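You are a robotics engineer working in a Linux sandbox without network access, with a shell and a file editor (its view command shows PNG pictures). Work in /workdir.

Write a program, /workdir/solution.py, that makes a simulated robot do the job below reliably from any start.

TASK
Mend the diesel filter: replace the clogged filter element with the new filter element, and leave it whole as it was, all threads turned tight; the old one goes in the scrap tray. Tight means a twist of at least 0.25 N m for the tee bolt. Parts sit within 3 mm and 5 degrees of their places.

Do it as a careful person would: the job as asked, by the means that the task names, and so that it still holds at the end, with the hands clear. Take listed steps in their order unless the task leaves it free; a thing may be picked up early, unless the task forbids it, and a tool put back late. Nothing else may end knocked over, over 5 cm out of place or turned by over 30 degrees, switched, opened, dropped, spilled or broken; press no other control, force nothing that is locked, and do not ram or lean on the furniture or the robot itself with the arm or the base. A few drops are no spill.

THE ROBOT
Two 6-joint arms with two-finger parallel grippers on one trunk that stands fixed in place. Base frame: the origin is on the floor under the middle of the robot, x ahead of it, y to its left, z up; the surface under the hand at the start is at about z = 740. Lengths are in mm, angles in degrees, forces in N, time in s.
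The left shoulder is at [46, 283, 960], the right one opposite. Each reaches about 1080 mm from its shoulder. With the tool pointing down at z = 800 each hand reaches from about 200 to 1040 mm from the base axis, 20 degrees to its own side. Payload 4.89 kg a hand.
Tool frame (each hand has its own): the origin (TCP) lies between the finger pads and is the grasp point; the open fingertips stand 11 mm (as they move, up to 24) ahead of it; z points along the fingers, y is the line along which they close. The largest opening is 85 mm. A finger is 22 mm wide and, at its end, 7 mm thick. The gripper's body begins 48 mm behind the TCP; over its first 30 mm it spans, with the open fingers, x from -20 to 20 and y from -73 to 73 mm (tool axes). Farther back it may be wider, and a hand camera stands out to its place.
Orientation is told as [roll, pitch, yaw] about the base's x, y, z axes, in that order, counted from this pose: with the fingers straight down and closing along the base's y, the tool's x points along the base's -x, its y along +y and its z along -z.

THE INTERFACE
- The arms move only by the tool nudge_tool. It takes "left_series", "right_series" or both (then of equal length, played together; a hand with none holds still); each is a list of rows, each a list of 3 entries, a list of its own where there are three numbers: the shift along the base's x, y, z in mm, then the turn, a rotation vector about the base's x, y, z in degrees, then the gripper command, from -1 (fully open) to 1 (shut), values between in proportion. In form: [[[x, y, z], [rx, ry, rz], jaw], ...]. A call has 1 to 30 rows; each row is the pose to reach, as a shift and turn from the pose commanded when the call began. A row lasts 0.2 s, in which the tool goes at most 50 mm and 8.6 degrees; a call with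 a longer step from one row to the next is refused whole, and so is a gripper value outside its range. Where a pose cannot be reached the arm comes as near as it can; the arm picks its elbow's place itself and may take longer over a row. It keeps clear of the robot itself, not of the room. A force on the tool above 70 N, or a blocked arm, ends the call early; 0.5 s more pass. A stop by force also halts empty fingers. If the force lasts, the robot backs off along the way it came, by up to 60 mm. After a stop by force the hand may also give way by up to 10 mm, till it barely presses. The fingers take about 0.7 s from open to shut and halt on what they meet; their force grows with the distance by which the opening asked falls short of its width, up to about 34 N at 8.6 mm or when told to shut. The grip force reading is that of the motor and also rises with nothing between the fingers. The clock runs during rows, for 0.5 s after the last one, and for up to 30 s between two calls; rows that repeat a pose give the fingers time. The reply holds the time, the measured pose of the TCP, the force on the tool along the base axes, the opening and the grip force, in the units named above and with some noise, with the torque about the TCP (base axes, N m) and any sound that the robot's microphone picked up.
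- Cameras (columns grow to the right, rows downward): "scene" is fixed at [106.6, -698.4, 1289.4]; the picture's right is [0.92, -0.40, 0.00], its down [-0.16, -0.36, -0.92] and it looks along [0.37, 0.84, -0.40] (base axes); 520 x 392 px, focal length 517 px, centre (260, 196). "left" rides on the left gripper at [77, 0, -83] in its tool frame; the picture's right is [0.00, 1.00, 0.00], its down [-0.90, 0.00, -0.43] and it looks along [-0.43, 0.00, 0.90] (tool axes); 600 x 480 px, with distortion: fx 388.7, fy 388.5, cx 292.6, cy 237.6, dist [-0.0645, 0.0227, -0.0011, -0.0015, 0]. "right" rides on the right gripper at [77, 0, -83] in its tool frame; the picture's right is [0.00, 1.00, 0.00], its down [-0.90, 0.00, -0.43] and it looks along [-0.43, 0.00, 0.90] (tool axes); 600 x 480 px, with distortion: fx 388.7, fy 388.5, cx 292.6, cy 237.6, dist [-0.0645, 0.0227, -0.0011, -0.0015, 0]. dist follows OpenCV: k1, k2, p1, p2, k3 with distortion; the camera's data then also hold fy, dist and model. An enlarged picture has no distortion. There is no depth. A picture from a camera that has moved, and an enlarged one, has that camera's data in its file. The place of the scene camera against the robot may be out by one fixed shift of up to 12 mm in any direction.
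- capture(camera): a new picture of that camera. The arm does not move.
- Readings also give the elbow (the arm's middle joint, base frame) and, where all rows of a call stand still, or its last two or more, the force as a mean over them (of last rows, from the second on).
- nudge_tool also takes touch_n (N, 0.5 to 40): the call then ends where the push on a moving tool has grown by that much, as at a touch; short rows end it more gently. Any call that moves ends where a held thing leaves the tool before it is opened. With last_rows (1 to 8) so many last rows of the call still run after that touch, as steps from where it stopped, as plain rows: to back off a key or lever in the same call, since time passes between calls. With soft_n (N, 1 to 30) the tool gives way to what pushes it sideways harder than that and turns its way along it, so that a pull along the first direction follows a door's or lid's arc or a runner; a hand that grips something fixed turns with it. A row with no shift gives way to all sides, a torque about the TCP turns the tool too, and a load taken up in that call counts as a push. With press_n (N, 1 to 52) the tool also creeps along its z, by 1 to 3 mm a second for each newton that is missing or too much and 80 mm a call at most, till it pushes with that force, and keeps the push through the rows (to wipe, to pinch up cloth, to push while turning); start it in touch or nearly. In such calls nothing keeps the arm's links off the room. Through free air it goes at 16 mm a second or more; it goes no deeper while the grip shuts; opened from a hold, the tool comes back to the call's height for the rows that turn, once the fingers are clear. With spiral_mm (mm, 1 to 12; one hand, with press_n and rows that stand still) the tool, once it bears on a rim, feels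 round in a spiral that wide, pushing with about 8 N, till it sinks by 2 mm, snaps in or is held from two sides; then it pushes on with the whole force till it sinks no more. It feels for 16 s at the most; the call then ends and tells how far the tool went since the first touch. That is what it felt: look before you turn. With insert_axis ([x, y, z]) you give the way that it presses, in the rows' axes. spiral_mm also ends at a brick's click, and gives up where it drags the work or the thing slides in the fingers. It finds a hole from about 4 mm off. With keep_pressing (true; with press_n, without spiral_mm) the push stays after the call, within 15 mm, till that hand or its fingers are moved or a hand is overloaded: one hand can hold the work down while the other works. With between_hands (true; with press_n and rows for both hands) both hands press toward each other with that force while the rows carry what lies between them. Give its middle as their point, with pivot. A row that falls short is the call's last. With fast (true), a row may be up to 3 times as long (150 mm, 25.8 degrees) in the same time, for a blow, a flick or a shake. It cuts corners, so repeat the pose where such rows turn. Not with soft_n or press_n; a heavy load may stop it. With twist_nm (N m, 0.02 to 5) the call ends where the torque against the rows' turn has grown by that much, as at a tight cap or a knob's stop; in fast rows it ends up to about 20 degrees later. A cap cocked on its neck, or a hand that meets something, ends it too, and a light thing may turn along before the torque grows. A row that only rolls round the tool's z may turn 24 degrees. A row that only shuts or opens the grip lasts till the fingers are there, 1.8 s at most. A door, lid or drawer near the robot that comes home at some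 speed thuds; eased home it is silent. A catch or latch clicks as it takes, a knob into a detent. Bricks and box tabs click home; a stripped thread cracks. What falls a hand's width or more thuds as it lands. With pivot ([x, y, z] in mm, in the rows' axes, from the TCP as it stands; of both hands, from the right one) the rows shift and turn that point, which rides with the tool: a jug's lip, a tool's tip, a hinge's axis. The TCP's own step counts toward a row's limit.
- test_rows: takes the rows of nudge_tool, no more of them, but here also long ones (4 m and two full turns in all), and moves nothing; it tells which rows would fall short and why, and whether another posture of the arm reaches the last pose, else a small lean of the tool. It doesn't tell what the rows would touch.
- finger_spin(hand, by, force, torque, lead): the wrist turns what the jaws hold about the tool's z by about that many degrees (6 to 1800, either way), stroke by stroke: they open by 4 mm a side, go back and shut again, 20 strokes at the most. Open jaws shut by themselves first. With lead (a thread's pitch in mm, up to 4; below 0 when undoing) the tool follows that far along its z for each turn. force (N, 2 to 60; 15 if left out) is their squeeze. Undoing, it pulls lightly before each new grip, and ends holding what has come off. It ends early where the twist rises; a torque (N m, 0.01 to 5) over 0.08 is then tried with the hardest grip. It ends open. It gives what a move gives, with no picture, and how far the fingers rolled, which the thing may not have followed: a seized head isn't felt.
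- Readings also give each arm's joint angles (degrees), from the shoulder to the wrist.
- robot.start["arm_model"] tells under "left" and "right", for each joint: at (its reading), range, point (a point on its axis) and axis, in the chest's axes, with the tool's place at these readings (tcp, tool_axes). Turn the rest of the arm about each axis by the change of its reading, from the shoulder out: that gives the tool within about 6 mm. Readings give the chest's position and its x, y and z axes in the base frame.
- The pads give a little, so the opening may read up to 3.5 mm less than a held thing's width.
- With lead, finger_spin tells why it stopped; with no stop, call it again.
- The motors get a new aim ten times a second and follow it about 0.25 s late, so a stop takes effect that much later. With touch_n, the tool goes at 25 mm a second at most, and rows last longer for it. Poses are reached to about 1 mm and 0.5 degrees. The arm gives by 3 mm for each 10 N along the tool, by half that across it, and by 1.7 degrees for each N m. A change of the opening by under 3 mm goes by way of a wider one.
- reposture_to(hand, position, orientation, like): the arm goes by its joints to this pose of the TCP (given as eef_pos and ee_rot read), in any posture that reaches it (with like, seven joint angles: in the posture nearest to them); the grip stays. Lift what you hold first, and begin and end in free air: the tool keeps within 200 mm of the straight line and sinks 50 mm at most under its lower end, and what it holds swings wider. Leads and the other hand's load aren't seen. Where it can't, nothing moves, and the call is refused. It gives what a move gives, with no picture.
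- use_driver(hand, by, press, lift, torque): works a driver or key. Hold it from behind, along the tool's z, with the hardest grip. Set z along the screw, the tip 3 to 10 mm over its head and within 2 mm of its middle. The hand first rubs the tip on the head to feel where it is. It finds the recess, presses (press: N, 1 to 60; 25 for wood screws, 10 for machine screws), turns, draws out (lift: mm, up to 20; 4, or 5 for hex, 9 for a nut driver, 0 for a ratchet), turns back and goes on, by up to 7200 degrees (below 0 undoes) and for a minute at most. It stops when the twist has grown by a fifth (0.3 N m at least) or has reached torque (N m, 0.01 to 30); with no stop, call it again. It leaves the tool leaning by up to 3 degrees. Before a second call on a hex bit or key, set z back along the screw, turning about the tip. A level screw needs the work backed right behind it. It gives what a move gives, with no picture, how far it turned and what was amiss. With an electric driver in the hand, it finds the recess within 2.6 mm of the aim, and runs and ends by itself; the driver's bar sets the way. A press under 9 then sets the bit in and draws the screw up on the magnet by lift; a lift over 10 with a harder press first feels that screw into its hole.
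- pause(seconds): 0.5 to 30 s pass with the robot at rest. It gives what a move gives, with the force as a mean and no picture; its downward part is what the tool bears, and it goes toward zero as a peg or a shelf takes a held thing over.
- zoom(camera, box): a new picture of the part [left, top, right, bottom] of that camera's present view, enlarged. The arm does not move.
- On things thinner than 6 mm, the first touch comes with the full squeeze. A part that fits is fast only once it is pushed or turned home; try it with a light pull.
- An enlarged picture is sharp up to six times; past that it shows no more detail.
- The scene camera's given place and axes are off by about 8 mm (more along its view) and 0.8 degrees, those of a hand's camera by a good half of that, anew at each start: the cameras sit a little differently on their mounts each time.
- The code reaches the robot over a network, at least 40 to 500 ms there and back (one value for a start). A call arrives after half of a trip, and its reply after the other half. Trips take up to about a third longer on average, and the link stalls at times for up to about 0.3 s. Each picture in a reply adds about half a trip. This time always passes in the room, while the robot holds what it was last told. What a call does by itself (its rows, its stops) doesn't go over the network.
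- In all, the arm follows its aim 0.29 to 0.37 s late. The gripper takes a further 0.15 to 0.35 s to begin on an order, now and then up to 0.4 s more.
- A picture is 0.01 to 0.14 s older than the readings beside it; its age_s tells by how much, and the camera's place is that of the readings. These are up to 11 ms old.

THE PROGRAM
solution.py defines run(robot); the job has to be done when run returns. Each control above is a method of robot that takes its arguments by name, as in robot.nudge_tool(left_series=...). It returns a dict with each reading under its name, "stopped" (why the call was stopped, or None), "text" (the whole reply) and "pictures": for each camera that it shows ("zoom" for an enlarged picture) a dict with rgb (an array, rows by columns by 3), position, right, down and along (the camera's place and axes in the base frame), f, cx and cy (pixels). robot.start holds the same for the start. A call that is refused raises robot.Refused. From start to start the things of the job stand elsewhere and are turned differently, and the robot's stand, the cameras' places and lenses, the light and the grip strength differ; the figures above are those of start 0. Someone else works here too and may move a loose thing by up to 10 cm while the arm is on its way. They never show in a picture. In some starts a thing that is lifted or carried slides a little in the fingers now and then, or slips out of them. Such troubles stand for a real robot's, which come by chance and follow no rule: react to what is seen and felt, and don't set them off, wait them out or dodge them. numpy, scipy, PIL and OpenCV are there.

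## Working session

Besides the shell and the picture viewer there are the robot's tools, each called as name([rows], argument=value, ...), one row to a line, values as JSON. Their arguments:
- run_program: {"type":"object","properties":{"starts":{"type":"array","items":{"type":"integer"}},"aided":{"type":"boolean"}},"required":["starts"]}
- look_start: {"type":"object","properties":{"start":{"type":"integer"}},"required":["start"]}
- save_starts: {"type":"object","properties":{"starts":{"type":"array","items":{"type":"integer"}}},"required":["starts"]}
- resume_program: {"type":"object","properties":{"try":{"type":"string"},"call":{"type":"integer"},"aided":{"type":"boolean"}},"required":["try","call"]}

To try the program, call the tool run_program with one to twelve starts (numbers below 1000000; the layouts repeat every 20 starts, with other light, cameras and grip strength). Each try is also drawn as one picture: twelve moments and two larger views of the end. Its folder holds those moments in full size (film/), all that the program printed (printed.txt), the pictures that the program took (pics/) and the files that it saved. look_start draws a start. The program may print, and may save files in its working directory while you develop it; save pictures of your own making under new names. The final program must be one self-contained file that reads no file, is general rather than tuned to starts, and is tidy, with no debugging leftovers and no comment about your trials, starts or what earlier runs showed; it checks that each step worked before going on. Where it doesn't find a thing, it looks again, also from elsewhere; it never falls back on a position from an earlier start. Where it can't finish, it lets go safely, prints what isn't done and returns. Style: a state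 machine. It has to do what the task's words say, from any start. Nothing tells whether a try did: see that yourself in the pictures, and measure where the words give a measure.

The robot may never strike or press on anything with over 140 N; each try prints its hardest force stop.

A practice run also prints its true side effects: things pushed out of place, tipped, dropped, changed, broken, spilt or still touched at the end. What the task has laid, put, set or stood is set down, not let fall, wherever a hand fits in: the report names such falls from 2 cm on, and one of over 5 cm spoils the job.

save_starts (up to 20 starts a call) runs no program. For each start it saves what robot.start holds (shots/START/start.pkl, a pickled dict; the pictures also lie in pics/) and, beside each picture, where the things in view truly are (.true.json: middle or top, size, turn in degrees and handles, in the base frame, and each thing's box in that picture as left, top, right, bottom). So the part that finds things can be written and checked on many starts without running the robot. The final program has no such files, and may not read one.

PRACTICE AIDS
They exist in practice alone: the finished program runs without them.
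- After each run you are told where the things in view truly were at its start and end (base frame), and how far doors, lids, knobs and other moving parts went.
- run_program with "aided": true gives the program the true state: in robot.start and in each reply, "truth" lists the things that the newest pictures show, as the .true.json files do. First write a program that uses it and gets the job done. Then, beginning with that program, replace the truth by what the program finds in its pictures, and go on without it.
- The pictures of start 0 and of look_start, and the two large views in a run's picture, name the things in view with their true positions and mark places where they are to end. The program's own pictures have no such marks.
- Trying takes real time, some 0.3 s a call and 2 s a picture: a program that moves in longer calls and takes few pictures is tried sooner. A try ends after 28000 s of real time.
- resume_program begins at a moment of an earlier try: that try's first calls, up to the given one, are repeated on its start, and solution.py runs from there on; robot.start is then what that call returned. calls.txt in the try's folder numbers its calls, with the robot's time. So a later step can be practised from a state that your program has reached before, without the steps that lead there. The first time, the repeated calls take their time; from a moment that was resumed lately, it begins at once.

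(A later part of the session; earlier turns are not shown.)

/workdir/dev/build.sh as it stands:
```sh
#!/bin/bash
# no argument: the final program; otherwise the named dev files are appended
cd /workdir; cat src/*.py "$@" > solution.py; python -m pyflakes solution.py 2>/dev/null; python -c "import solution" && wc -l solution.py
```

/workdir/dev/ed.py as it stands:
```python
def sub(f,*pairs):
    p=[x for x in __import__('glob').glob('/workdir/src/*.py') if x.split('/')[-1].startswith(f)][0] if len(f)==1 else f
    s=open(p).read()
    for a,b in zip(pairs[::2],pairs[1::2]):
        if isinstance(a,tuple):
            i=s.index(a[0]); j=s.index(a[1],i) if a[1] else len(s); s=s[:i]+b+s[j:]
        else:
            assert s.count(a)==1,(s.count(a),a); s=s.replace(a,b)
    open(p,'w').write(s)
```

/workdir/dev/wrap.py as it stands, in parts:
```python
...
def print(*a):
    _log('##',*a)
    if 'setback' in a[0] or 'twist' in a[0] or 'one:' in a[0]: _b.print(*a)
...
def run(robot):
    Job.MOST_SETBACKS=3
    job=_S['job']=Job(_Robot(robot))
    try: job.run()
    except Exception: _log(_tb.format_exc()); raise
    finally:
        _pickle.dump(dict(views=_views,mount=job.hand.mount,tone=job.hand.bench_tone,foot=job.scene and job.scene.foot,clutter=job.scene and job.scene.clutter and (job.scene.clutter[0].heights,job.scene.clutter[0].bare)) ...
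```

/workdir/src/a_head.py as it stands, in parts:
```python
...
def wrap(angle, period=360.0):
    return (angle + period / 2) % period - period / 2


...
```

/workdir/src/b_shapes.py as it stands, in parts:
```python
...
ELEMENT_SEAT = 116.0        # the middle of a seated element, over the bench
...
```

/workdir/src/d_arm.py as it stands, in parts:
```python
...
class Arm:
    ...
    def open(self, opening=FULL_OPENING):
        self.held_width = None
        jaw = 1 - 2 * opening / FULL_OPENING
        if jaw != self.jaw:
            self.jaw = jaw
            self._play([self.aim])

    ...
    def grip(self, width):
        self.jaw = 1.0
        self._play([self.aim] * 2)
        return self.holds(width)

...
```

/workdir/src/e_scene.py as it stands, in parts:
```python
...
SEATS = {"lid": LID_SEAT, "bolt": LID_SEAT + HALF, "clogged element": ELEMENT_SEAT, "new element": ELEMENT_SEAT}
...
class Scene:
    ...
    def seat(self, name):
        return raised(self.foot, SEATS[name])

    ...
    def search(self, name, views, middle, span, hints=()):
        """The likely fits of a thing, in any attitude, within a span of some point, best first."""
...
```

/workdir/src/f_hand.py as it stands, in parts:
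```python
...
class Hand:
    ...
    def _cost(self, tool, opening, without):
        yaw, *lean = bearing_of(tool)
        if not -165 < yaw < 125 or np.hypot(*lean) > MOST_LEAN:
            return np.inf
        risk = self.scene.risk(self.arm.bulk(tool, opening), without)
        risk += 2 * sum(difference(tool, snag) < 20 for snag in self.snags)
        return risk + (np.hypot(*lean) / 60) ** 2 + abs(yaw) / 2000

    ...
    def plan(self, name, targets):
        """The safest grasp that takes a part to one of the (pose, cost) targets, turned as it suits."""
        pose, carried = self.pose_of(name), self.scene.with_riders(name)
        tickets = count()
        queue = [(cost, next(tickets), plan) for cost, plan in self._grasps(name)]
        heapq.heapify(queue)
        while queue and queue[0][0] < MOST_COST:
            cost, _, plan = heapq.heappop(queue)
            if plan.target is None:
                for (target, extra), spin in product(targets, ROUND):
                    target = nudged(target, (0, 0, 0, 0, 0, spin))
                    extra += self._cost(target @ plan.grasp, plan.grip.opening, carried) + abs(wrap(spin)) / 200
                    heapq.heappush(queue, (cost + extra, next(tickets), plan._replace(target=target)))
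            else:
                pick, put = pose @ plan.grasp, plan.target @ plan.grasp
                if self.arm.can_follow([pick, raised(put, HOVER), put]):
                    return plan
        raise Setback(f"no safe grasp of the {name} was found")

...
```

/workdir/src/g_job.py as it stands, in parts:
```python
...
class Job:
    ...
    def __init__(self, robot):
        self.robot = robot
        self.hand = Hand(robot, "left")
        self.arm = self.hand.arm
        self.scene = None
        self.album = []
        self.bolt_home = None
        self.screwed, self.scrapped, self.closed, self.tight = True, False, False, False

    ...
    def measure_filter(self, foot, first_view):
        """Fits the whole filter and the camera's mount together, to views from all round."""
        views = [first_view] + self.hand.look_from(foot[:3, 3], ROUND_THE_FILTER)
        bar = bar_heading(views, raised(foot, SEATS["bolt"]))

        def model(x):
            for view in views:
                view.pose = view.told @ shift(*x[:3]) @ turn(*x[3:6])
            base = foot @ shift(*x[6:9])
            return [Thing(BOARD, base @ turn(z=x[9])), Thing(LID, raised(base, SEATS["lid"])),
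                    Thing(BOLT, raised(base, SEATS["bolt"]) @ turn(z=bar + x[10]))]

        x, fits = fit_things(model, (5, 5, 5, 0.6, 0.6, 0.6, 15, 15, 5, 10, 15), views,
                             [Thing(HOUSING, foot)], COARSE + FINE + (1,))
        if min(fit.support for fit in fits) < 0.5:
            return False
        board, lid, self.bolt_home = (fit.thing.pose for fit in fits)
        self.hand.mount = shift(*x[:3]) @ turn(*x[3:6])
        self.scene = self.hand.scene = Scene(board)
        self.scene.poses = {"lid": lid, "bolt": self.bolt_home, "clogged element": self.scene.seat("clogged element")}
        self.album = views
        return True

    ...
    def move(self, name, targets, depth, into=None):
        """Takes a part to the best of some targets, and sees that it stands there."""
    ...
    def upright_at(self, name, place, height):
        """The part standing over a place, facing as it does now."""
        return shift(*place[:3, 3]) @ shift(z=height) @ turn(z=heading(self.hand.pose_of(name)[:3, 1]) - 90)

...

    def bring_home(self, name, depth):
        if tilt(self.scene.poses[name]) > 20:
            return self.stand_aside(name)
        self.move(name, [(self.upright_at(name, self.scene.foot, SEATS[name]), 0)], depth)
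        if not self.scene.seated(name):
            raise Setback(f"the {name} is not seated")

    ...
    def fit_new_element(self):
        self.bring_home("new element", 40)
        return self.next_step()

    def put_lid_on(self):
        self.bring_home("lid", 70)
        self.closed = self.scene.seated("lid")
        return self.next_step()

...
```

```bash
cd /workdir && python - <<'E'
exec(open('dev/ed.py').read())
sub('g','''        self.bolt_home = None
''','''        self.lid_home = self.bolt_home = None
''','''        board, lid, self.bolt_home = (fit.thing.pose for fit in fits)
''','''        board, self.lid_home, self.bolt_home = (fit.thing.pose for fit in fits)
''','''        self.scene.poses = {"lid": lid, "bolt": self.bolt_home, "clogged element": self.scene.seat("clogged element")}
''','''        self.scene.poses = {"lid": self.lid_home, "bolt": self.bolt_home,
                            "clogged element": self.scene.seat("clogged element")}
''','''    def bring_home(self, name, depth):
''','''    def bring_home(self, name, seat, depth):
''','''        self.move(name, [(self.upright_at(name, self.scene.foot, SEATS[name]), 0)], depth)
''','''        self.move(name, [(seat, 0)], depth)
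''','''        self.bring_home("new element", 40)
''','''        name = "new element"
        self.bring_home(name, self.upright_at(name, self.scene.foot, ELEMENT_SEAT), 40)
''','''        self.bring_home("lid", 70)
''','''        self.bring_home("lid", self.lid_home, 70)
''')
sub('f','''                    extra += self._cost(target @ plan.grasp, plan.grip.opening, carried) + abs(wrap(spin)) / 200
''','''                    extra += 0.3 * bool(spin) + abs(wrap(spin)) / 200
                    extra += self._cost(target @ plan.grasp, plan.grip.opening, carried)
''','''targets, turned as it suits."""''','''targets, turned if need be."""''')
E
python - <<'E'
import glob,re
for r in sorted(glob.glob('/workdir/runs/032_*')+glob.glob('/workdir/runs/029_*')):
    L=open(r+'/log.txt').read().split('\n')
    for i,l in enumerate(L):
        if l.startswith('## set lid aside'):
            j=max(k for k in range(i) if "twist_nm': 2.0" in L[k])
            e=next(k for k in range(i+1,len(L)) if "touch_n': 9" in L[k] or L[k].startswith('##'))
            held='holds the lid' in ' '.join(L[e:e+6])
            n=sum("twist_nm': 2.0" in x for x in L[:i])
            pre=[m for x in L[:j] for m in re.findall(r'bolt\[\d+, -?\d+, (\d+)\]y(-?\d+)t(\d+)',x)][-1]
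            seq=[(k-j,)+m for k in range(j,e+1) for m in re.findall(r'bolt\[\d+, -?\d+, (\d+)\]y(-?\d+)t(\d+)',L[k])]
            z=[re.search(r', (\d+\.\d)\] \[',L[k]).group(1) for k in (j-1,j,j+1,j+2)]
            print(r[-7:],'HELD' if held else 'free',n,pre[:2],' '.join(f'{a}:{b}/{c}' for a,b,c,d in seq),z,re.search(r'F \[.*?\]',L[j+1]).group(0))
E
```

```text
tart204 HELD 13 ('894', '-87') 0:898/93 1:895/93 2:894/93 ['950.7', '954.7', '950.7', '951.3'] F [-0.5, -0.4, -1.7]
tart204 free 14 ('894', '93') 0:899/-89 1:896/-90 2:894/-89 18:902/-89 ['950.6', '954.8', '952.1', '951.9'] F [-1.1, -2.9, -1.5]
tart300 free 13 ('894', '-88') 0:898/92 1:895/94 2:894/94 19:902/94 ['951.2', '954.9', '952.2', '952.3'] F [-2.9, 0.9, -1.2]
tart301 free 13 ('894', '-90') 0:898/90 1:895/98 2:894/98 18:903/98 ['950.4', '954.6', '950.6', '950.6'] F [-2.5, 1.5, 0.3]
tart302 free 13 ('894', '-91') 0:898/89 1:895/89 2:894/89 19:903/89 ['951.7', '955.5', '951.7', '951.8'] F [-0.4, 0.4, -0.1]
tart303 free 15 ('895', '-77') 0:899/103 1:895/103 2:894/103 18:903/103 ['951.5', '955.4', '952.4', '953.1'] F [0.5, -0.5, -1.1]
tart308 free 13 ('894', '-90') 0:898/90 1:895/90 2:894/90 19:902/90 ['951.1', '954.2', '951.8', '951.4'] F [0.4, -1.4, -0.9]
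tart316 free 13 ('894', '-85') 0:899/95 1:895/95 2:894/92 18:903/92 ['950.9', '955.0', '951.5', '950.9'] F [0.1, 0.9, 2.5]
tart317 free 13 ('894', '-89') 0:898/91 1:895/91 2:894/91 19:902/91 ['952.0', '955.7', '952.1', '952.8'] F [-0.2, 0.7, -1.5]
tart318 HELD 13 ('894', '-88') 0:899/92 1:895/92 18:894/92 ['951.3', '955.7', '951.3', '952.7'] F [-1.9, -1.2, -2.2]
tart318 free 14 ('894', '92') 0:899/-89 1:895/-93 2:894/-94 19:901/-94 ['951.0', '956.0', '951.5', '951.9'] F [-1.3, -2.7, -0.9]
tart319 free 13 ('894', '-90') 0:898/90 1:895/90 2:894/90 19:903/90 ['951.3', '955.1', '952.2', '952.9'] F [0.2, 0.3, -0.8]
tart303 free 13 ('894', '-90') 0:898/89 1:895/90 2:894/90 18:903/90 ['951.1', '954.5', '952.0', '952.0'] F [0.9, 0.7, -1.7]
tart404 free 13 ('894', '-90') 0:898/90 1:895/90 2:894/90 18:902/90 ['951.3', '955.2', '951.6', '951.7'] F [-0.6, 0.7, -0.2]
tart405 HELD 13 ('894', '-89') 0:899/91 1:895/91 2:894/91 ['950.5', '954.8', '951.2', '951.3'] F [-0.1, 0.0, -0.6]
tart405 free 14 ('894', '91') 0:898/-90 1:895/-90 2:894/-90 18:902/-90 ['951.2', '954.7', '951.2', '952.0'] F [-0.1, 0.0, -1.4]
tart406 HELD 13 ('894', '-89') 0:900/91 1:895/91 18:894/91 ['950.8', '956.1', '951.2', '951.4'] F [1.2, -0.3, -2.4]
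tart406 HELD 14 ('894', '91') 0:900/-90 1:897/-87 2:895/-87 ['949.8', '955.6', '951.8', '951.7'] F [0.4, 0.3, -0.3]
tart406 free 16 ('894', '99') 0:898/-81 1:895/-81 2:894/-81 18:902/-81 ['952.0', '955.7', '952.2', '952.4'] F [0.5, 3.3, -0.8]
tart407 free 13 ('894', '-91') 0:898/89 1:895/96 2:894/96 18:902/96 ['950.8', '954.7', '951.3', '951.4'] F [3.2, -0.8, -1.8]
tart409 HELD 13 ('894', '-88') 0:899/92 1:895/91 19:894/90 ['950.9', '955.7', '951.1', '952.5'] F [-1.9, -2.1, -1.4]
tart409 free 14 ('894', '90') 0:899/-89 1:895/-78 2:894/-79 19:903/-78 ['951.5', '955.7', '951.9', '952.0'] F [1.8, 0.1, -0.9]
tart410 free 13 ('894', '-88') 0:898/93 1:895/96 2:894/96 19:902/96 ['950.6', '954.7', '950.8', '950.9'] F [-0.5, 0.9, 0.5]
tart411 HELD 13 ('894', '-87') 0:899/93 1:895/93 2:895/94 18:894/94 ['949.3', '954.0', '950.1', '950.8'] F [0.2, 0.3, -1.6]
tart411 free 14 ('895', '94') 0:898/-90 1:895/-90 2:894/-90 18:901/-90 ['950.6', '954.2', '950.9', '951.0'] F [-0.3, 0.0, -1.2]
```

```bash
cd /workdir && sed -i 's/Job.MOST_SETBACKS=3/Job.MOST_SETBACKS=4/' dev/wrap.py && dev/build.sh dev/wrap.py
```

```text
1467 solution.py
```

run_program(starts=[511,512,513,514,515,516,517,518,519,520,521,522], aided=true)

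```text
start 511: the program ran to its end; ended at 558 s after 253 calls; force stops 0; side effects: none; picture: runs/033_start511/film.png
truly, at the start (base frame, mm): new filter element middle [454.0, -124.0, 776.0], turned -132.0 degrees; filter lid middle [470.0, 40.0, 880.0], turned -90.0 degrees; tee bolt middle [470.0, 40.0, 887.0], turned -90.0 degrees; scrap tray top [320.0, -115.0, 744.0], turned -90.0 degrees; wiring chart middle [726.0, -450.0, 873.0], turned -90.0 degrees; leaflet middle [667.0, 90.0, 873.0], turned -77.0 degrees; yellow plug middle [449.0, -333.0, 748.0], turned -90.0 degrees; yellow plug middle [449.0, -237.0, 748.0], turned -90.0 degrees; jaw crown middle [525.0, 375.0, 750.0], turned -90.0 degrees; feeder arm middle [309.0, 333.0, 773.0], turned -70.0 degrees
truly, at the end (base frame, mm): filter lid middle [471.0, 40.0, 880.0], turned -90.0 degrees; tee bolt middle [470.0, 40.0, 887.0], turned 70.0 degrees; clogged filter element middle [321.0, -115.0, 780.0], turned -90.0 degrees; scrap tray top [320.0, -115.0, 744.0], turned -90.0 degrees; scrap tray middle [320.0, -115.0, 752.0], turned -90.0 degrees; yellow plug middle [449.0, -237.0, 748.0], turned -90.0 degrees; yellow lead middle [336.0, -285.0, 743.0]; red plug middle [449.0, -498.0, 748.0], turned -90.0 degrees; red plug middle [449.0, -402.0, 748.0], turned -90.0 degrees; yellow plug middle [449.0, -333.0, 748.0], turned -90.0 degrees; wiring chart middle [726.0, -450.0, 873.0], turned -90.0 degrees; red lead middle [336.0, -450.0, 743.0]
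  it holds a twist of 0.62 N m
Done: the filter is mended.

start 512: the program ran to its end; ended at 550 s after 253 calls; force stops 0; side effects: none; picture: runs/033_start512/film.png
truly, at the start (base frame, mm): new filter element middle [551.0, -93.0, 776.0], turned -37.0 degrees; filter lid middle [470.0, 90.0, 880.0], turned -90.0 degrees; tee bolt middle [470.0, 90.0, 887.0], turned -90.0 degrees; yellow plug middle [448.0, -187.0, 748.0], turned -90.0 degrees; yellow plug middle [448.0, -283.0, 748.0], turned -90.0 degrees; wiring chart middle [726.0, -400.0, 873.0], turned -90.0 degrees; red plug middle [448.0, -352.0, 748.0], turned -90.0 degrees; yellow lead middle [335.0, -235.0, 743.0]; jaw crown middle [525.0, 425.0, 750.0], turned -90.0 degrees
truly, at the end (base frame, mm): filter lid middle [470.0, 90.0, 880.0], turned -90.0 degrees; tee bolt middle [470.0, 90.0, 887.0], turned 43.0 degrees; clogged filter element middle [320.0, -66.0, 780.0], turned -90.0 degrees; scrap tray middle [320.0, -65.0, 752.0], turned -90.0 degrees; yellow plug middle [448.0, -187.0, 748.0], turned -90.0 degrees; yellow lead middle [335.0, -235.0, 743.0]; red plug middle [448.0, -448.0, 748.0], turned -90.0 degrees; yellow plug middle [448.0, -283.0, 748.0], turned -90.0 degrees; red plug middle [448.0, -352.0, 748.0], turned -90.0 degrees; red lead middle [335.0, -400.0, 743.0]
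  it holds a twist of 0.62 N m
Done: the filter is mended.

start 513: the program ran to its end; ended at 632 s after 255 calls; force stops 0; side effects: none; picture: runs/033_start513/film.png
truly, at the start (base frame, mm): new filter element middle [549.0, -57.0, 776.0], turned -83.0 degrees; filter lid middle [470.0, 90.0, 880.0], turned -90.0 degrees; tee bolt middle [470.0, 90.0, 887.0], turned -90.0 degrees; scrap tray top [320.0, -65.0, 744.0], turned -90.0 degrees; wiring chart middle [726.0, -400.0, 873.0], turned -90.0 degrees; leaflet middle [701.0, 86.0, 873.0], turned -91.0 degrees; yellow plug middle [448.0, -187.0, 748.0], turned -90.0 degrees; feeder arm middle [309.0, 383.0, 773.0], turned -70.0 degrees; jaw crown middle [525.0, 425.0, 750.0], turned -90.0 degrees; top nut middle [415.0, 425.0, 750.0], turned -90.0 degrees
truly, at the end (base frame, mm): filter lid middle [470.0, 89.0, 880.0], turned -90.0 degrees; tee bolt middle [470.0, 90.0, 887.0], turned 60.0 degrees; clogged filter element middle [320.0, -66.0, 780.0], turned -90.0 degrees; scrap tray top [320.0, -65.0, 744.0], turned -90.0 degrees; scrap tray middle [320.0, -65.0, 752.0], turned -90.0 degrees; yellow plug middle [448.0, -187.0, 748.0], turned -90.0 degrees; yellow lead middle [335.0, -235.0, 743.0]; red plug middle [448.0, -448.0, 748.0], turned -90.0 degrees; yellow plug middle [448.0, -283.0, 748.0], turned -90.0 degrees; red plug middle [448.0, -352.0, 748.0], turned -90.0 degrees; red lead middle [335.0, -400.0, 743.0]; wiring chart middle [726.0, -400.0, 873.0], turned -90.0 degrees
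  it holds a twist of 0.62 N m
Done: the filter is mended.

start 514: the program ran to its end; ended at 586 s after 254 calls; force stops 0; side effects: none; picture: runs/033_start514/film.png
truly, at the start (base frame, mm): new filter element middle [467.0, -71.0, 776.0], turned -112.0 degrees; filter lid middle [470.0, 90.0, 880.0], turned -90.0 degrees; tee bolt middle [470.0, 90.0, 887.0], turned -90.0 degrees; scrap tray top [320.0, -65.0, 744.0], turned -90.0 degrees; wiring chart middle [726.0, -400.0, 873.0], turned -90.0 degrees; leaflet middle [693.0, 85.0, 873.0], turned -98.0 degrees; yellow plug middle [448.0, -187.0, 748.0], turned -90.0 degrees; yellow plug middle [448.0, -283.0, 748.0], turned -90.0 degrees
truly, at the end (base frame, mm): filter lid middle [470.0, 91.0, 880.0], turned -90.0 degrees; tee bolt middle [470.0, 90.0, 887.0], turned 62.0 degrees; clogged filter element middle [320.0, -65.0, 780.0], turned -90.0 degrees; scrap tray top [320.0, -65.0, 744.0], turned -90.0 degrees; scrap tray middle [320.0, -65.0, 752.0], turned -90.0 degrees; yellow plug middle [448.0, -187.0, 748.0], turned -90.0 degrees; yellow lead middle [335.0, -235.0, 743.0]; red plug middle [448.0, -448.0, 748.0], turned -90.0 degrees; yellow plug middle [448.0, -283.0, 748.0], turned -90.0 degrees; red plug middle [448.0, -352.0, 748.0], turned -90.0 degrees; wiring chart middle [726.0, -400.0, 873.0], turned -90.0 degrees; red lead middle [335.0, -400.0, 743.0]
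  it holds a twist of 0.64 N m
Done: the filter is mended.

start 515: the program ran to its end; ended at 560 s after 253 calls; force stops 0; side effects: none; picture: runs/033_start515/film.png
truly, at the start (base frame, mm): new filter element middle [457.0, -112.0, 776.0], turned -64.0 degrees; filter lid middle [470.0, 40.0, 880.0], turned -90.0 degrees; tee bolt middle [470.0, 40.0, 887.0], turned -90.0 degrees; scrap tray top [320.0, -115.0, 744.0], turned -90.0 degrees; wiring chart middle [726.0, -450.0, 873.0], turned -90.0 degrees; leaflet middle [685.0, 48.0, 873.0], turned -92.0 degrees; yellow plug middle [449.0, -237.0, 748.0], turned -90.0 degrees; jaw crown middle [525.0, 375.0, 750.0], turned -90.0 degrees
truly, at the end (base frame, mm): filter lid middle [470.0, 40.0, 880.0], turned -90.0 degrees; tee bolt middle [470.0, 40.0, 887.0], turned 66.0 degrees; clogged filter element middle [319.0, -115.0, 780.0], turned -90.0 degrees; scrap tray top [320.0, -115.0, 744.0], turned -90.0 degrees; scrap tray middle [320.0, -115.0, 752.0], turned -90.0 degrees; yellow plug middle [449.0, -237.0, 748.0], turned -90.0 degrees; yellow lead middle [336.0, -285.0, 743.0]; red plug middle [449.0, -498.0, 748.0], turned -90.0 degrees; red plug middle [449.0, -402.0, 748.0], turned -90.0 degrees; yellow plug middle [449.0, -333.0, 748.0], turned -90.0 degrees; wiring chart middle [726.0, -450.0, 873.0], turned -90.0 degrees; red lead middle [336.0, -450.0, 743.0]
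  it holds a twist of 0.61 N m
Done: the filter is mended.

start 516: the program ran to its end; ended at 561 s after 253 calls; force stops 0; side effects: none; picture: runs/033_start516/film.png
truly, at the start (base frame, mm): new filter element middle [510.0, -70.0, 776.0], turned -15.0 degrees; filter lid middle [520.0, 140.0, 880.0], turned -90.0 degrees; tee bolt middle [520.0, 140.0, 887.0], turned -90.0 degrees; scrap tray top [370.0, -15.0, 744.0], turned -90.0 degrees; jaw crown middle [575.0, 475.0, 750.0], turned -90.0 degrees; top nut middle [465.0, 475.0, 750.0], turned -90.0 degrees; yellow plug middle [498.0, -137.0, 748.0], turned -90.0 degrees; feeder arm middle [359.0, 433.0, 773.0], turned -70.0 degrees; drive shaft middle [355.0, 518.0, 802.0], turned -90.0 degrees; leaflet middle [729.0, 179.0, 873.0], turned -83.0 degrees; yellow plug middle [498.0, -233.0, 748.0], turned -90.0 degrees; leaflet middle [764.0, 645.0, 873.0], turned -90.0 degrees; scrap tray middle [370.0, -15.0, 752.0], turned -90.0 degrees; parts block middle [355.0, 515.0, 763.0], turned -90.0 degrees; yellow lead middle [385.0, -185.0, 743.0]; red plug middle [498.0, -302.0, 748.0], turned -90.0 degrees
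truly, at the end (base frame, mm): filter lid middle [519.0, 140.0, 880.0], turned -90.0 degrees; tee bolt middle [520.0, 140.0, 887.0], turned 61.0 degrees; clogged filter element middle [371.0, -15.0, 780.0], turned -90.0 degrees; scrap tray top [370.0, -15.0, 744.0], turned -90.0 degrees; scrap tray middle [370.0, -15.0, 752.0], turned -90.0 degrees; yellow plug middle [498.0, -137.0, 748.0], turned -90.0 degrees; yellow lead middle [385.0, -185.0, 743.0]; yellow plug middle [498.0, -233.0, 748.0], turned -90.0 degrees; red plug middle [498.0, -398.0, 748.0], turned -90.0 degrees
  it holds a twist of 0.65 N m
Done: the filter is mended.

start 517: the program ran to its end; ended at 556 s after 253 calls; force stops 0; side effects: none; picture: runs/033_start517/film.png
truly, at the start (base frame, mm): new filter element middle [557.0, -61.0, 776.0], turned 77.0 degrees; filter lid middle [470.0, 90.0, 880.0], turned -90.0 degrees; tee bolt middle [470.0, 90.0, 887.0], turned -90.0 degrees; scrap tray top [320.0, -65.0, 744.0], turned -90.0 degrees; yellow plug middle [448.0, -187.0, 748.0], turned -90.0 degrees; yellow plug middle [448.0, -283.0, 748.0], turned -90.0 degrees; leaflet middle [714.0, 92.0, 873.0], turned -91.0 degrees; jaw crown middle [525.0, 425.0, 750.0], turned -90.0 degrees; red plug middle [448.0, -352.0, 748.0], turned -90.0 degrees; wiring chart middle [726.0, -400.0, 873.0], turned -90.0 degrees; yellow lead middle [335.0, -235.0, 743.0]; scrap tray middle [320.0, -65.0, 752.0], turned -90.0 degrees; top nut middle [415.0, 425.0, 750.0], turned -90.0 degrees; feeder arm middle [309.0, 383.0, 773.0], turned -70.0 degrees; drive shaft middle [305.0, 468.0, 802.0], turned -90.0 degrees
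truly, at the end (base frame, mm): filter lid middle [471.0, 90.0, 880.0], turned -90.0 degrees; tee bolt middle [470.0, 90.0, 887.0], turned 64.0 degrees; clogged filter element middle [321.0, -66.0, 780.0], turned -90.0 degrees; scrap tray top [320.0, -65.0, 744.0], turned -90.0 degrees; scrap tray middle [320.0, -65.0, 752.0], turned -90.0 degrees; yellow plug middle [448.0, -187.0, 748.0], turned -90.0 degrees; yellow lead middle [335.0, -235.0, 743.0]; red plug middle [448.0, -448.0, 748.0], turned -90.0 degrees; yellow plug middle [448.0, -283.0, 748.0], turned -90.0 degrees; red plug middle [448.0, -352.0, 748.0], turned -90.0 degrees; wiring chart middle [726.0, -400.0, 873.0], turned -90.0 degrees; red lead middle [335.0, -400.0, 743.0]
  it holds a twist of 0.65 N m
Done: the filter is mended.

start 518: the program ran to its end; ended at 633 s after 262 calls; force stops 0; side effects: none; picture: runs/033_start518/film.png
truly, at the start (base frame, mm): new filter element middle [491.0, -77.0, 776.0], turned 58.0 degrees; filter lid middle [470.0, 90.0, 880.0], turned -90.0 degrees; tee bolt middle [470.0, 90.0, 887.0], turned -90.0 degrees; scrap tray top [320.0, -65.0, 744.0], turned -90.0 degrees; yellow plug middle [448.0, -187.0, 748.0], turned -90.0 degrees
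truly, at the end (base frame, mm): filter lid middle [470.0, 89.0, 880.0], turned -90.0 degrees; tee bolt middle [470.0, 90.0, 887.0], turned 67.0 degrees; clogged filter element middle [320.0, -66.0, 780.0], turned -90.0 degrees; scrap tray middle [320.0, -65.0, 752.0], turned -90.0 degrees; yellow plug middle [448.0, -187.0, 748.0], turned -90.0 degrees; yellow lead middle [335.0, -235.0, 743.0]; red plug middle [448.0, -448.0, 748.0], turned -90.0 degrees; yellow plug middle [448.0, -283.0, 748.0], turned -90.0 degrees; red plug middle [448.0, -352.0, 748.0], turned -90.0 degrees; red lead middle [335.0, -400.0, 743.0]
  it holds a twist of 0.64 N m
Done: the filter is mended.

start 519: the program ran to its end; ended at 667 s after 254 calls; force stops 0; side effects: none; picture: runs/033_start519/film.png
truly, at the start (base frame, mm): new filter element middle [458.0, -90.0, 776.0], turned -8.0 degrees; filter lid middle [470.0, 90.0, 880.0], turned -90.0 degrees; tee bolt middle [470.0, 90.0, 887.0], turned -90.0 degrees; scrap tray top [320.0, -65.0, 744.0], turned -90.0 degrees; leaflet middle [714.0, 595.0, 873.0], turned -90.0 degrees; jaw crown middle [525.0, 425.0, 750.0], turned -90.0 degrees; leaflet middle [662.0, 78.0, 873.0], turned -87.0 degrees; top nut middle [415.0, 425.0, 750.0], turned -90.0 degrees; yellow plug middle [448.0, -187.0, 748.0], turned -90.0 degrees; yellow plug middle [448.0, -283.0, 748.0], turned -90.0 degrees; feeder arm middle [309.0, 383.0, 773.0], turned -70.0 degrees
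truly, at the end (base frame, mm): filter lid middle [471.0, 90.0, 880.0], turned -90.0 degrees; tee bolt middle [470.0, 90.0, 887.0], turned 60.0 degrees; clogged filter element middle [320.0, -65.0, 780.0], turned -95.0 degrees; scrap tray middle [320.0, -65.0, 752.0], turned -90.0 degrees; yellow plug middle [448.0, -187.0, 748.0], turned -90.0 degrees; yellow lead middle [335.0, -235.0, 743.0]; red plug middle [448.0, -448.0, 748.0], turned -90.0 degrees; yellow plug middle [448.0, -283.0, 748.0], turned -90.0 degrees; red plug middle [448.0, -352.0, 748.0], turned -90.0 degrees; wiring chart middle [726.0, -400.0, 873.0], turned -90.0 degrees; red lead middle [335.0, -400.0, 743.0]
  it holds a twist of 0.68 N m
Done: the filter is mended.

start 520: the program ran to its end; ended at 652 s after 298 calls; force stops 0; side effects: none; picture: runs/033_start520/film.png
truly, at the start (base frame, mm): new filter element middle [445.0, -117.0, 776.0], turned 174.0 degrees; filter lid middle [470.0, 90.0, 880.0], turned -90.0 degrees; tee bolt middle [470.0, 90.0, 887.0], turned -90.0 degrees; scrap tray top [320.0, -65.0, 744.0], turned -90.0 degrees; leaflet middle [728.0, 96.0, 873.0], turned -90.0 degrees; jaw crown middle [525.0, 425.0, 750.0], turned -90.0 degrees; yellow plug middle [448.0, -187.0, 748.0], turned -90.0 degrees; yellow plug middle [448.0, -283.0, 748.0], turned -90.0 degrees
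truly, at the end (base frame, mm): filter lid middle [470.0, 90.0, 880.0], turned -91.0 degrees; tee bolt middle [470.0, 90.0, 887.0], turned 60.0 degrees; clogged filter element middle [320.0, -65.0, 780.0], turned -90.0 degrees; scrap tray top [320.0, -65.0, 744.0], turned -90.0 degrees; scrap tray middle [320.0, -65.0, 752.0], turned -90.0 degrees; yellow plug middle [448.0, -187.0, 748.0], turned -90.0 degrees; yellow lead middle [335.0, -235.0, 743.0]; red plug middle [448.0, -448.0, 748.0], turned -90.0 degrees; yellow plug middle [448.0, -283.0, 748.0], turned -90.0 degrees; red plug middle [448.0, -352.0, 748.0], turned -90.0 degrees; wiring chart middle [726.0, -400.0, 873.0], turned -90.0 degrees
  setback: the new element is no longer where it was
  setback: the part slipped out of the fingers
  it holds a twist of 0.66 N m
Done: the filter is mended.

start 521: the program ran to its end; ended at 689 s after 287 calls; force stops 0; side effects: none; picture: runs/033_start521/film.png
truly, at the start (base frame, mm): new filter element middle [475.0, -100.0, 776.0], turned -171.0 degrees; filter lid middle [470.0, 90.0, 880.0], turned -90.0 degrees; tee bolt middle [470.0, 90.0, 887.0], turned -90.0 degrees; scrap tray top [320.0, -65.0, 744.0], turned -90.0 degrees; leaflet middle [697.0, 120.0, 873.0], turned -87.0 degrees; jaw crown middle [525.0, 425.0, 750.0], turned -90.0 degrees; leaflet middle [714.0, 595.0, 873.0], turned -90.0 degrees; yellow plug middle [448.0, -187.0, 748.0], turned -90.0 degrees; yellow plug middle [448.0, -283.0, 748.0], turned -90.0 degrees
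truly, at the end (base frame, mm): filter lid middle [471.0, 90.0, 880.0], turned -90.0 degrees; tee bolt middle [470.0, 90.0, 887.0], turned -120.0 degrees; clogged filter element middle [320.0, -65.0, 780.0], turned -90.0 degrees; scrap tray top [320.0, -65.0, 744.0], turned -90.0 degrees; scrap tray middle [320.0, -65.0, 752.0], turned -90.0 degrees; yellow plug middle [448.0, -187.0, 748.0], turned -90.0 degrees; yellow lead middle [335.0, -235.0, 743.0]; red plug middle [448.0, -448.0, 748.0], turned -90.0 degrees; yellow plug middle [448.0, -283.0, 748.0], turned -90.0 degrees; red plug middle [448.0, -352.0, 748.0], turned -90.0 degrees; red lead middle [335.0, -400.0, 743.0]; wiring chart middle [726.0, -400.0, 873.0], turned -90.0 degrees
  setback: something holds the lid back
  it holds a twist of 0.67 N m
Done: the filter is mended.

start 522: the program ran to its end; ended at 695 s after 273 calls; force stops 0; side effects: none; picture: runs/033_start522/film.png
truly, at the start (base frame, mm): new filter element middle [443.0, -74.0, 776.0], turned 107.0 degrees; filter lid middle [470.0, 90.0, 880.0], turned -90.0 degrees; tee bolt middle [470.0, 90.0, 887.0], turned -90.0 degrees; scrap tray top [320.0, -65.0, 744.0], turned -90.0 degrees; leaflet middle [695.0, 134.0, 873.0], turned -82.0 degrees; jaw crown middle [525.0, 425.0, 750.0], turned -90.0 degrees; top nut middle [415.0, 425.0, 750.0], turned -90.0 degrees; leaflet middle [714.0, 595.0, 873.0], turned -90.0 degrees; yellow plug middle [448.0, -187.0, 748.0], turned -90.0 degrees; feeder arm middle [309.0, 383.0, 773.0], turned -70.0 degrees
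truly, at the end (base frame, mm): filter lid middle [470.0, 90.0, 880.0], turned -90.0 degrees; tee bolt middle [470.0, 90.0, 887.0], turned 61.0 degrees; clogged filter element middle [319.0, -64.0, 780.0], turned -90.0 degrees; scrap tray middle [320.0, -65.0, 752.0], turned -90.0 degrees; yellow plug middle [448.0, -187.0, 748.0], turned -90.0 degrees; yellow lead middle [335.0, -235.0, 743.0]; red plug middle [448.0, -448.0, 748.0], turned -90.0 degrees; yellow plug middle [448.0, -283.0, 748.0], turned -90.0 degrees; red plug middle [448.0, -352.0, 748.0], turned -90.0 degrees; red lead middle [335.0, -400.0, 743.0]; wiring chart middle [726.0, -400.0, 873.0], turned -90.0 degrees
  setback: the new element is no longer where it was
  it holds a twist of 0.66 N m
Done: the filter is mended.
```

```bash
cd /workdir && python - <<'E'
import glob,re
out=[]
for r in sorted(glob.glob('/workdir/runs/032_*')+glob.glob('/workdir/runs/033_*')):
    L=open(r+'/log.txt').read().split('\n')
    j=min(k for k in range(len(L)) if "twist_nm': 0.2" in L[k])
    f=lambda L:int([m for x in L for m in re.findall(r'bolt\[\d+, -?\d+, \d+\]y(-?\d+)t',x)][-1])
    a,b=f(L[:j]),f(L)
    out.append(f"{r[-3:]}:{a}->{b}({(a-b)%180})")
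print(' '.join(out))
E
sed -n '/## put lid on/,/twist_nm/p' runs/033_start512/log.txt | sed 's/F \[.*\] T/T/' | cut -c1-170 | tail -14; grep -B3 -A3 "slipped" runs/033_start520/log.txt | cut -c1-200
```

```text
303:90->61(29) 404:90->57(33) 405:-90->-120(30) 406:-80->-108(28) 407:96->64(32) 409:-79->-109(30) 410:95->65(30) 411:-105->-134(29) 511:97->70(27) 512:73->43(30) 513:91->60(31) 514:91->62(29) 515:94->66(28) 516:89->61(28) 517:92->64(28) 518:96->67(29) 519:89->60(29) 520:90->60(30) 521:-91->-120(29) 522:90->61(29)
    _check_load lid [471.3, 90.5, 971.5] tilt 0.1 yaw 0 err [0.3, 0.5, -0.5] true tilt 0 0.83/0.68 0.86/0.67[[0.5, 0.2, 1.6, -4.9, -0.7, 0.0], [0.6, 0.1, 1.4, -4.9, -5.7,
168 351.4 4  [471.8, 89.6, 996.3] [-0.2, 0.0, 59.9] T -0.04 o 34.1   lid[471, 89, 951]y-90t0 bolt[472, 88, 958]y73t0
169 357.5 30 {'touch_n': 4.0} [470.0, 91.0, 925.4] [-0.2, 0.0, 59.9] T 0.02 o 34.1 ): the force on the tool changed  lid[470, 90, 880]y-90t0 bolt[470, 90, 895]y73t0
170 359.1 1  [470.1, 91.0, 925.5] [-0.1, 0.0, 59.9] T -0.03 o 64.4   
171 361.4 8  [471.5, 91.7, 1003.3] [-0.2, 0.0, 59.9] T 0.02 o 64.4   
172 picture 32 
    confirm lid [470.0, 89.8, 880.1] tilt 0.0 yaw 0 err [0.0, -0.2, 0.1] true tilt 0 0.78/0.97 0.77/0.97 (0.1s)
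    see_bolt_in_lid bolt [470.0, 89.8, 895.5] tilt 0.0 yaw 73 err [0.0, -0.2, 0.5] true tilt 0 1.00 (0.5s)
## tighten bolt
173 363.3 1  [471.6, 91.8, 1004.3] [-0.2, 0.0, 59.9] T 0.0 o 70.3   
174 365.0 5  [470.5, 88.7, 985.8] [0.4, -0.1, 72.7] T 0.0 o 70.3   
175 368.7 15 {'touch_n': 4.0} [470.8, 89.6, 950.8] [0.4, -0.1, 72.7] T -0.02 o 70.3   
176 370.9 2  [469.9, 89.7, 950.9] [0.4, 0.0, 72.7] T 0.0 o 22.0   
177 374.8 16 {'twist_nm': 0.2} [470.2, 90.0, 950.2] [0.1, 0.4, -90.0] T 0.08 o 22.0   bolt[470, 90, 894]y-90t0
184 388.7 2  [469.4, 269.3, 820.4] [0.2, 0.0, -74.9] F [-0.14, 0.06, 0.44] T -0.02 o 32.9   lid[469, 270, 776]y-90t0
185 391.2 9 {'touch_n': 9.0} [469.2, 270.2, 835.3] [0.2, 0.0, -74.9] F [-0.1, 0.1, -3.5] T -0.01 o 32.9   lid[469, 271, 791]y-90t0 bolt[470, 270, 798]y92t0
186 393.7 13  [469.5, 270.7, 949.8] [-0.2, -0.2, -74.9] F [0.8, 1.4, -1.1] T 0.0 o 0.0 : the held thing left the tool;   lid[470, 271, 776]y-91t0 bolt[470, 271, 793]y90t3
##   setback: the part slipped out of the fingers
## recover
187 pause  
188 398.4 7  [468.4, 269.3, 1020.7] [0.0, -0.2, -74.9] F [-1.1, 1.0, 0.7] T 0.01 o 0.0   
```

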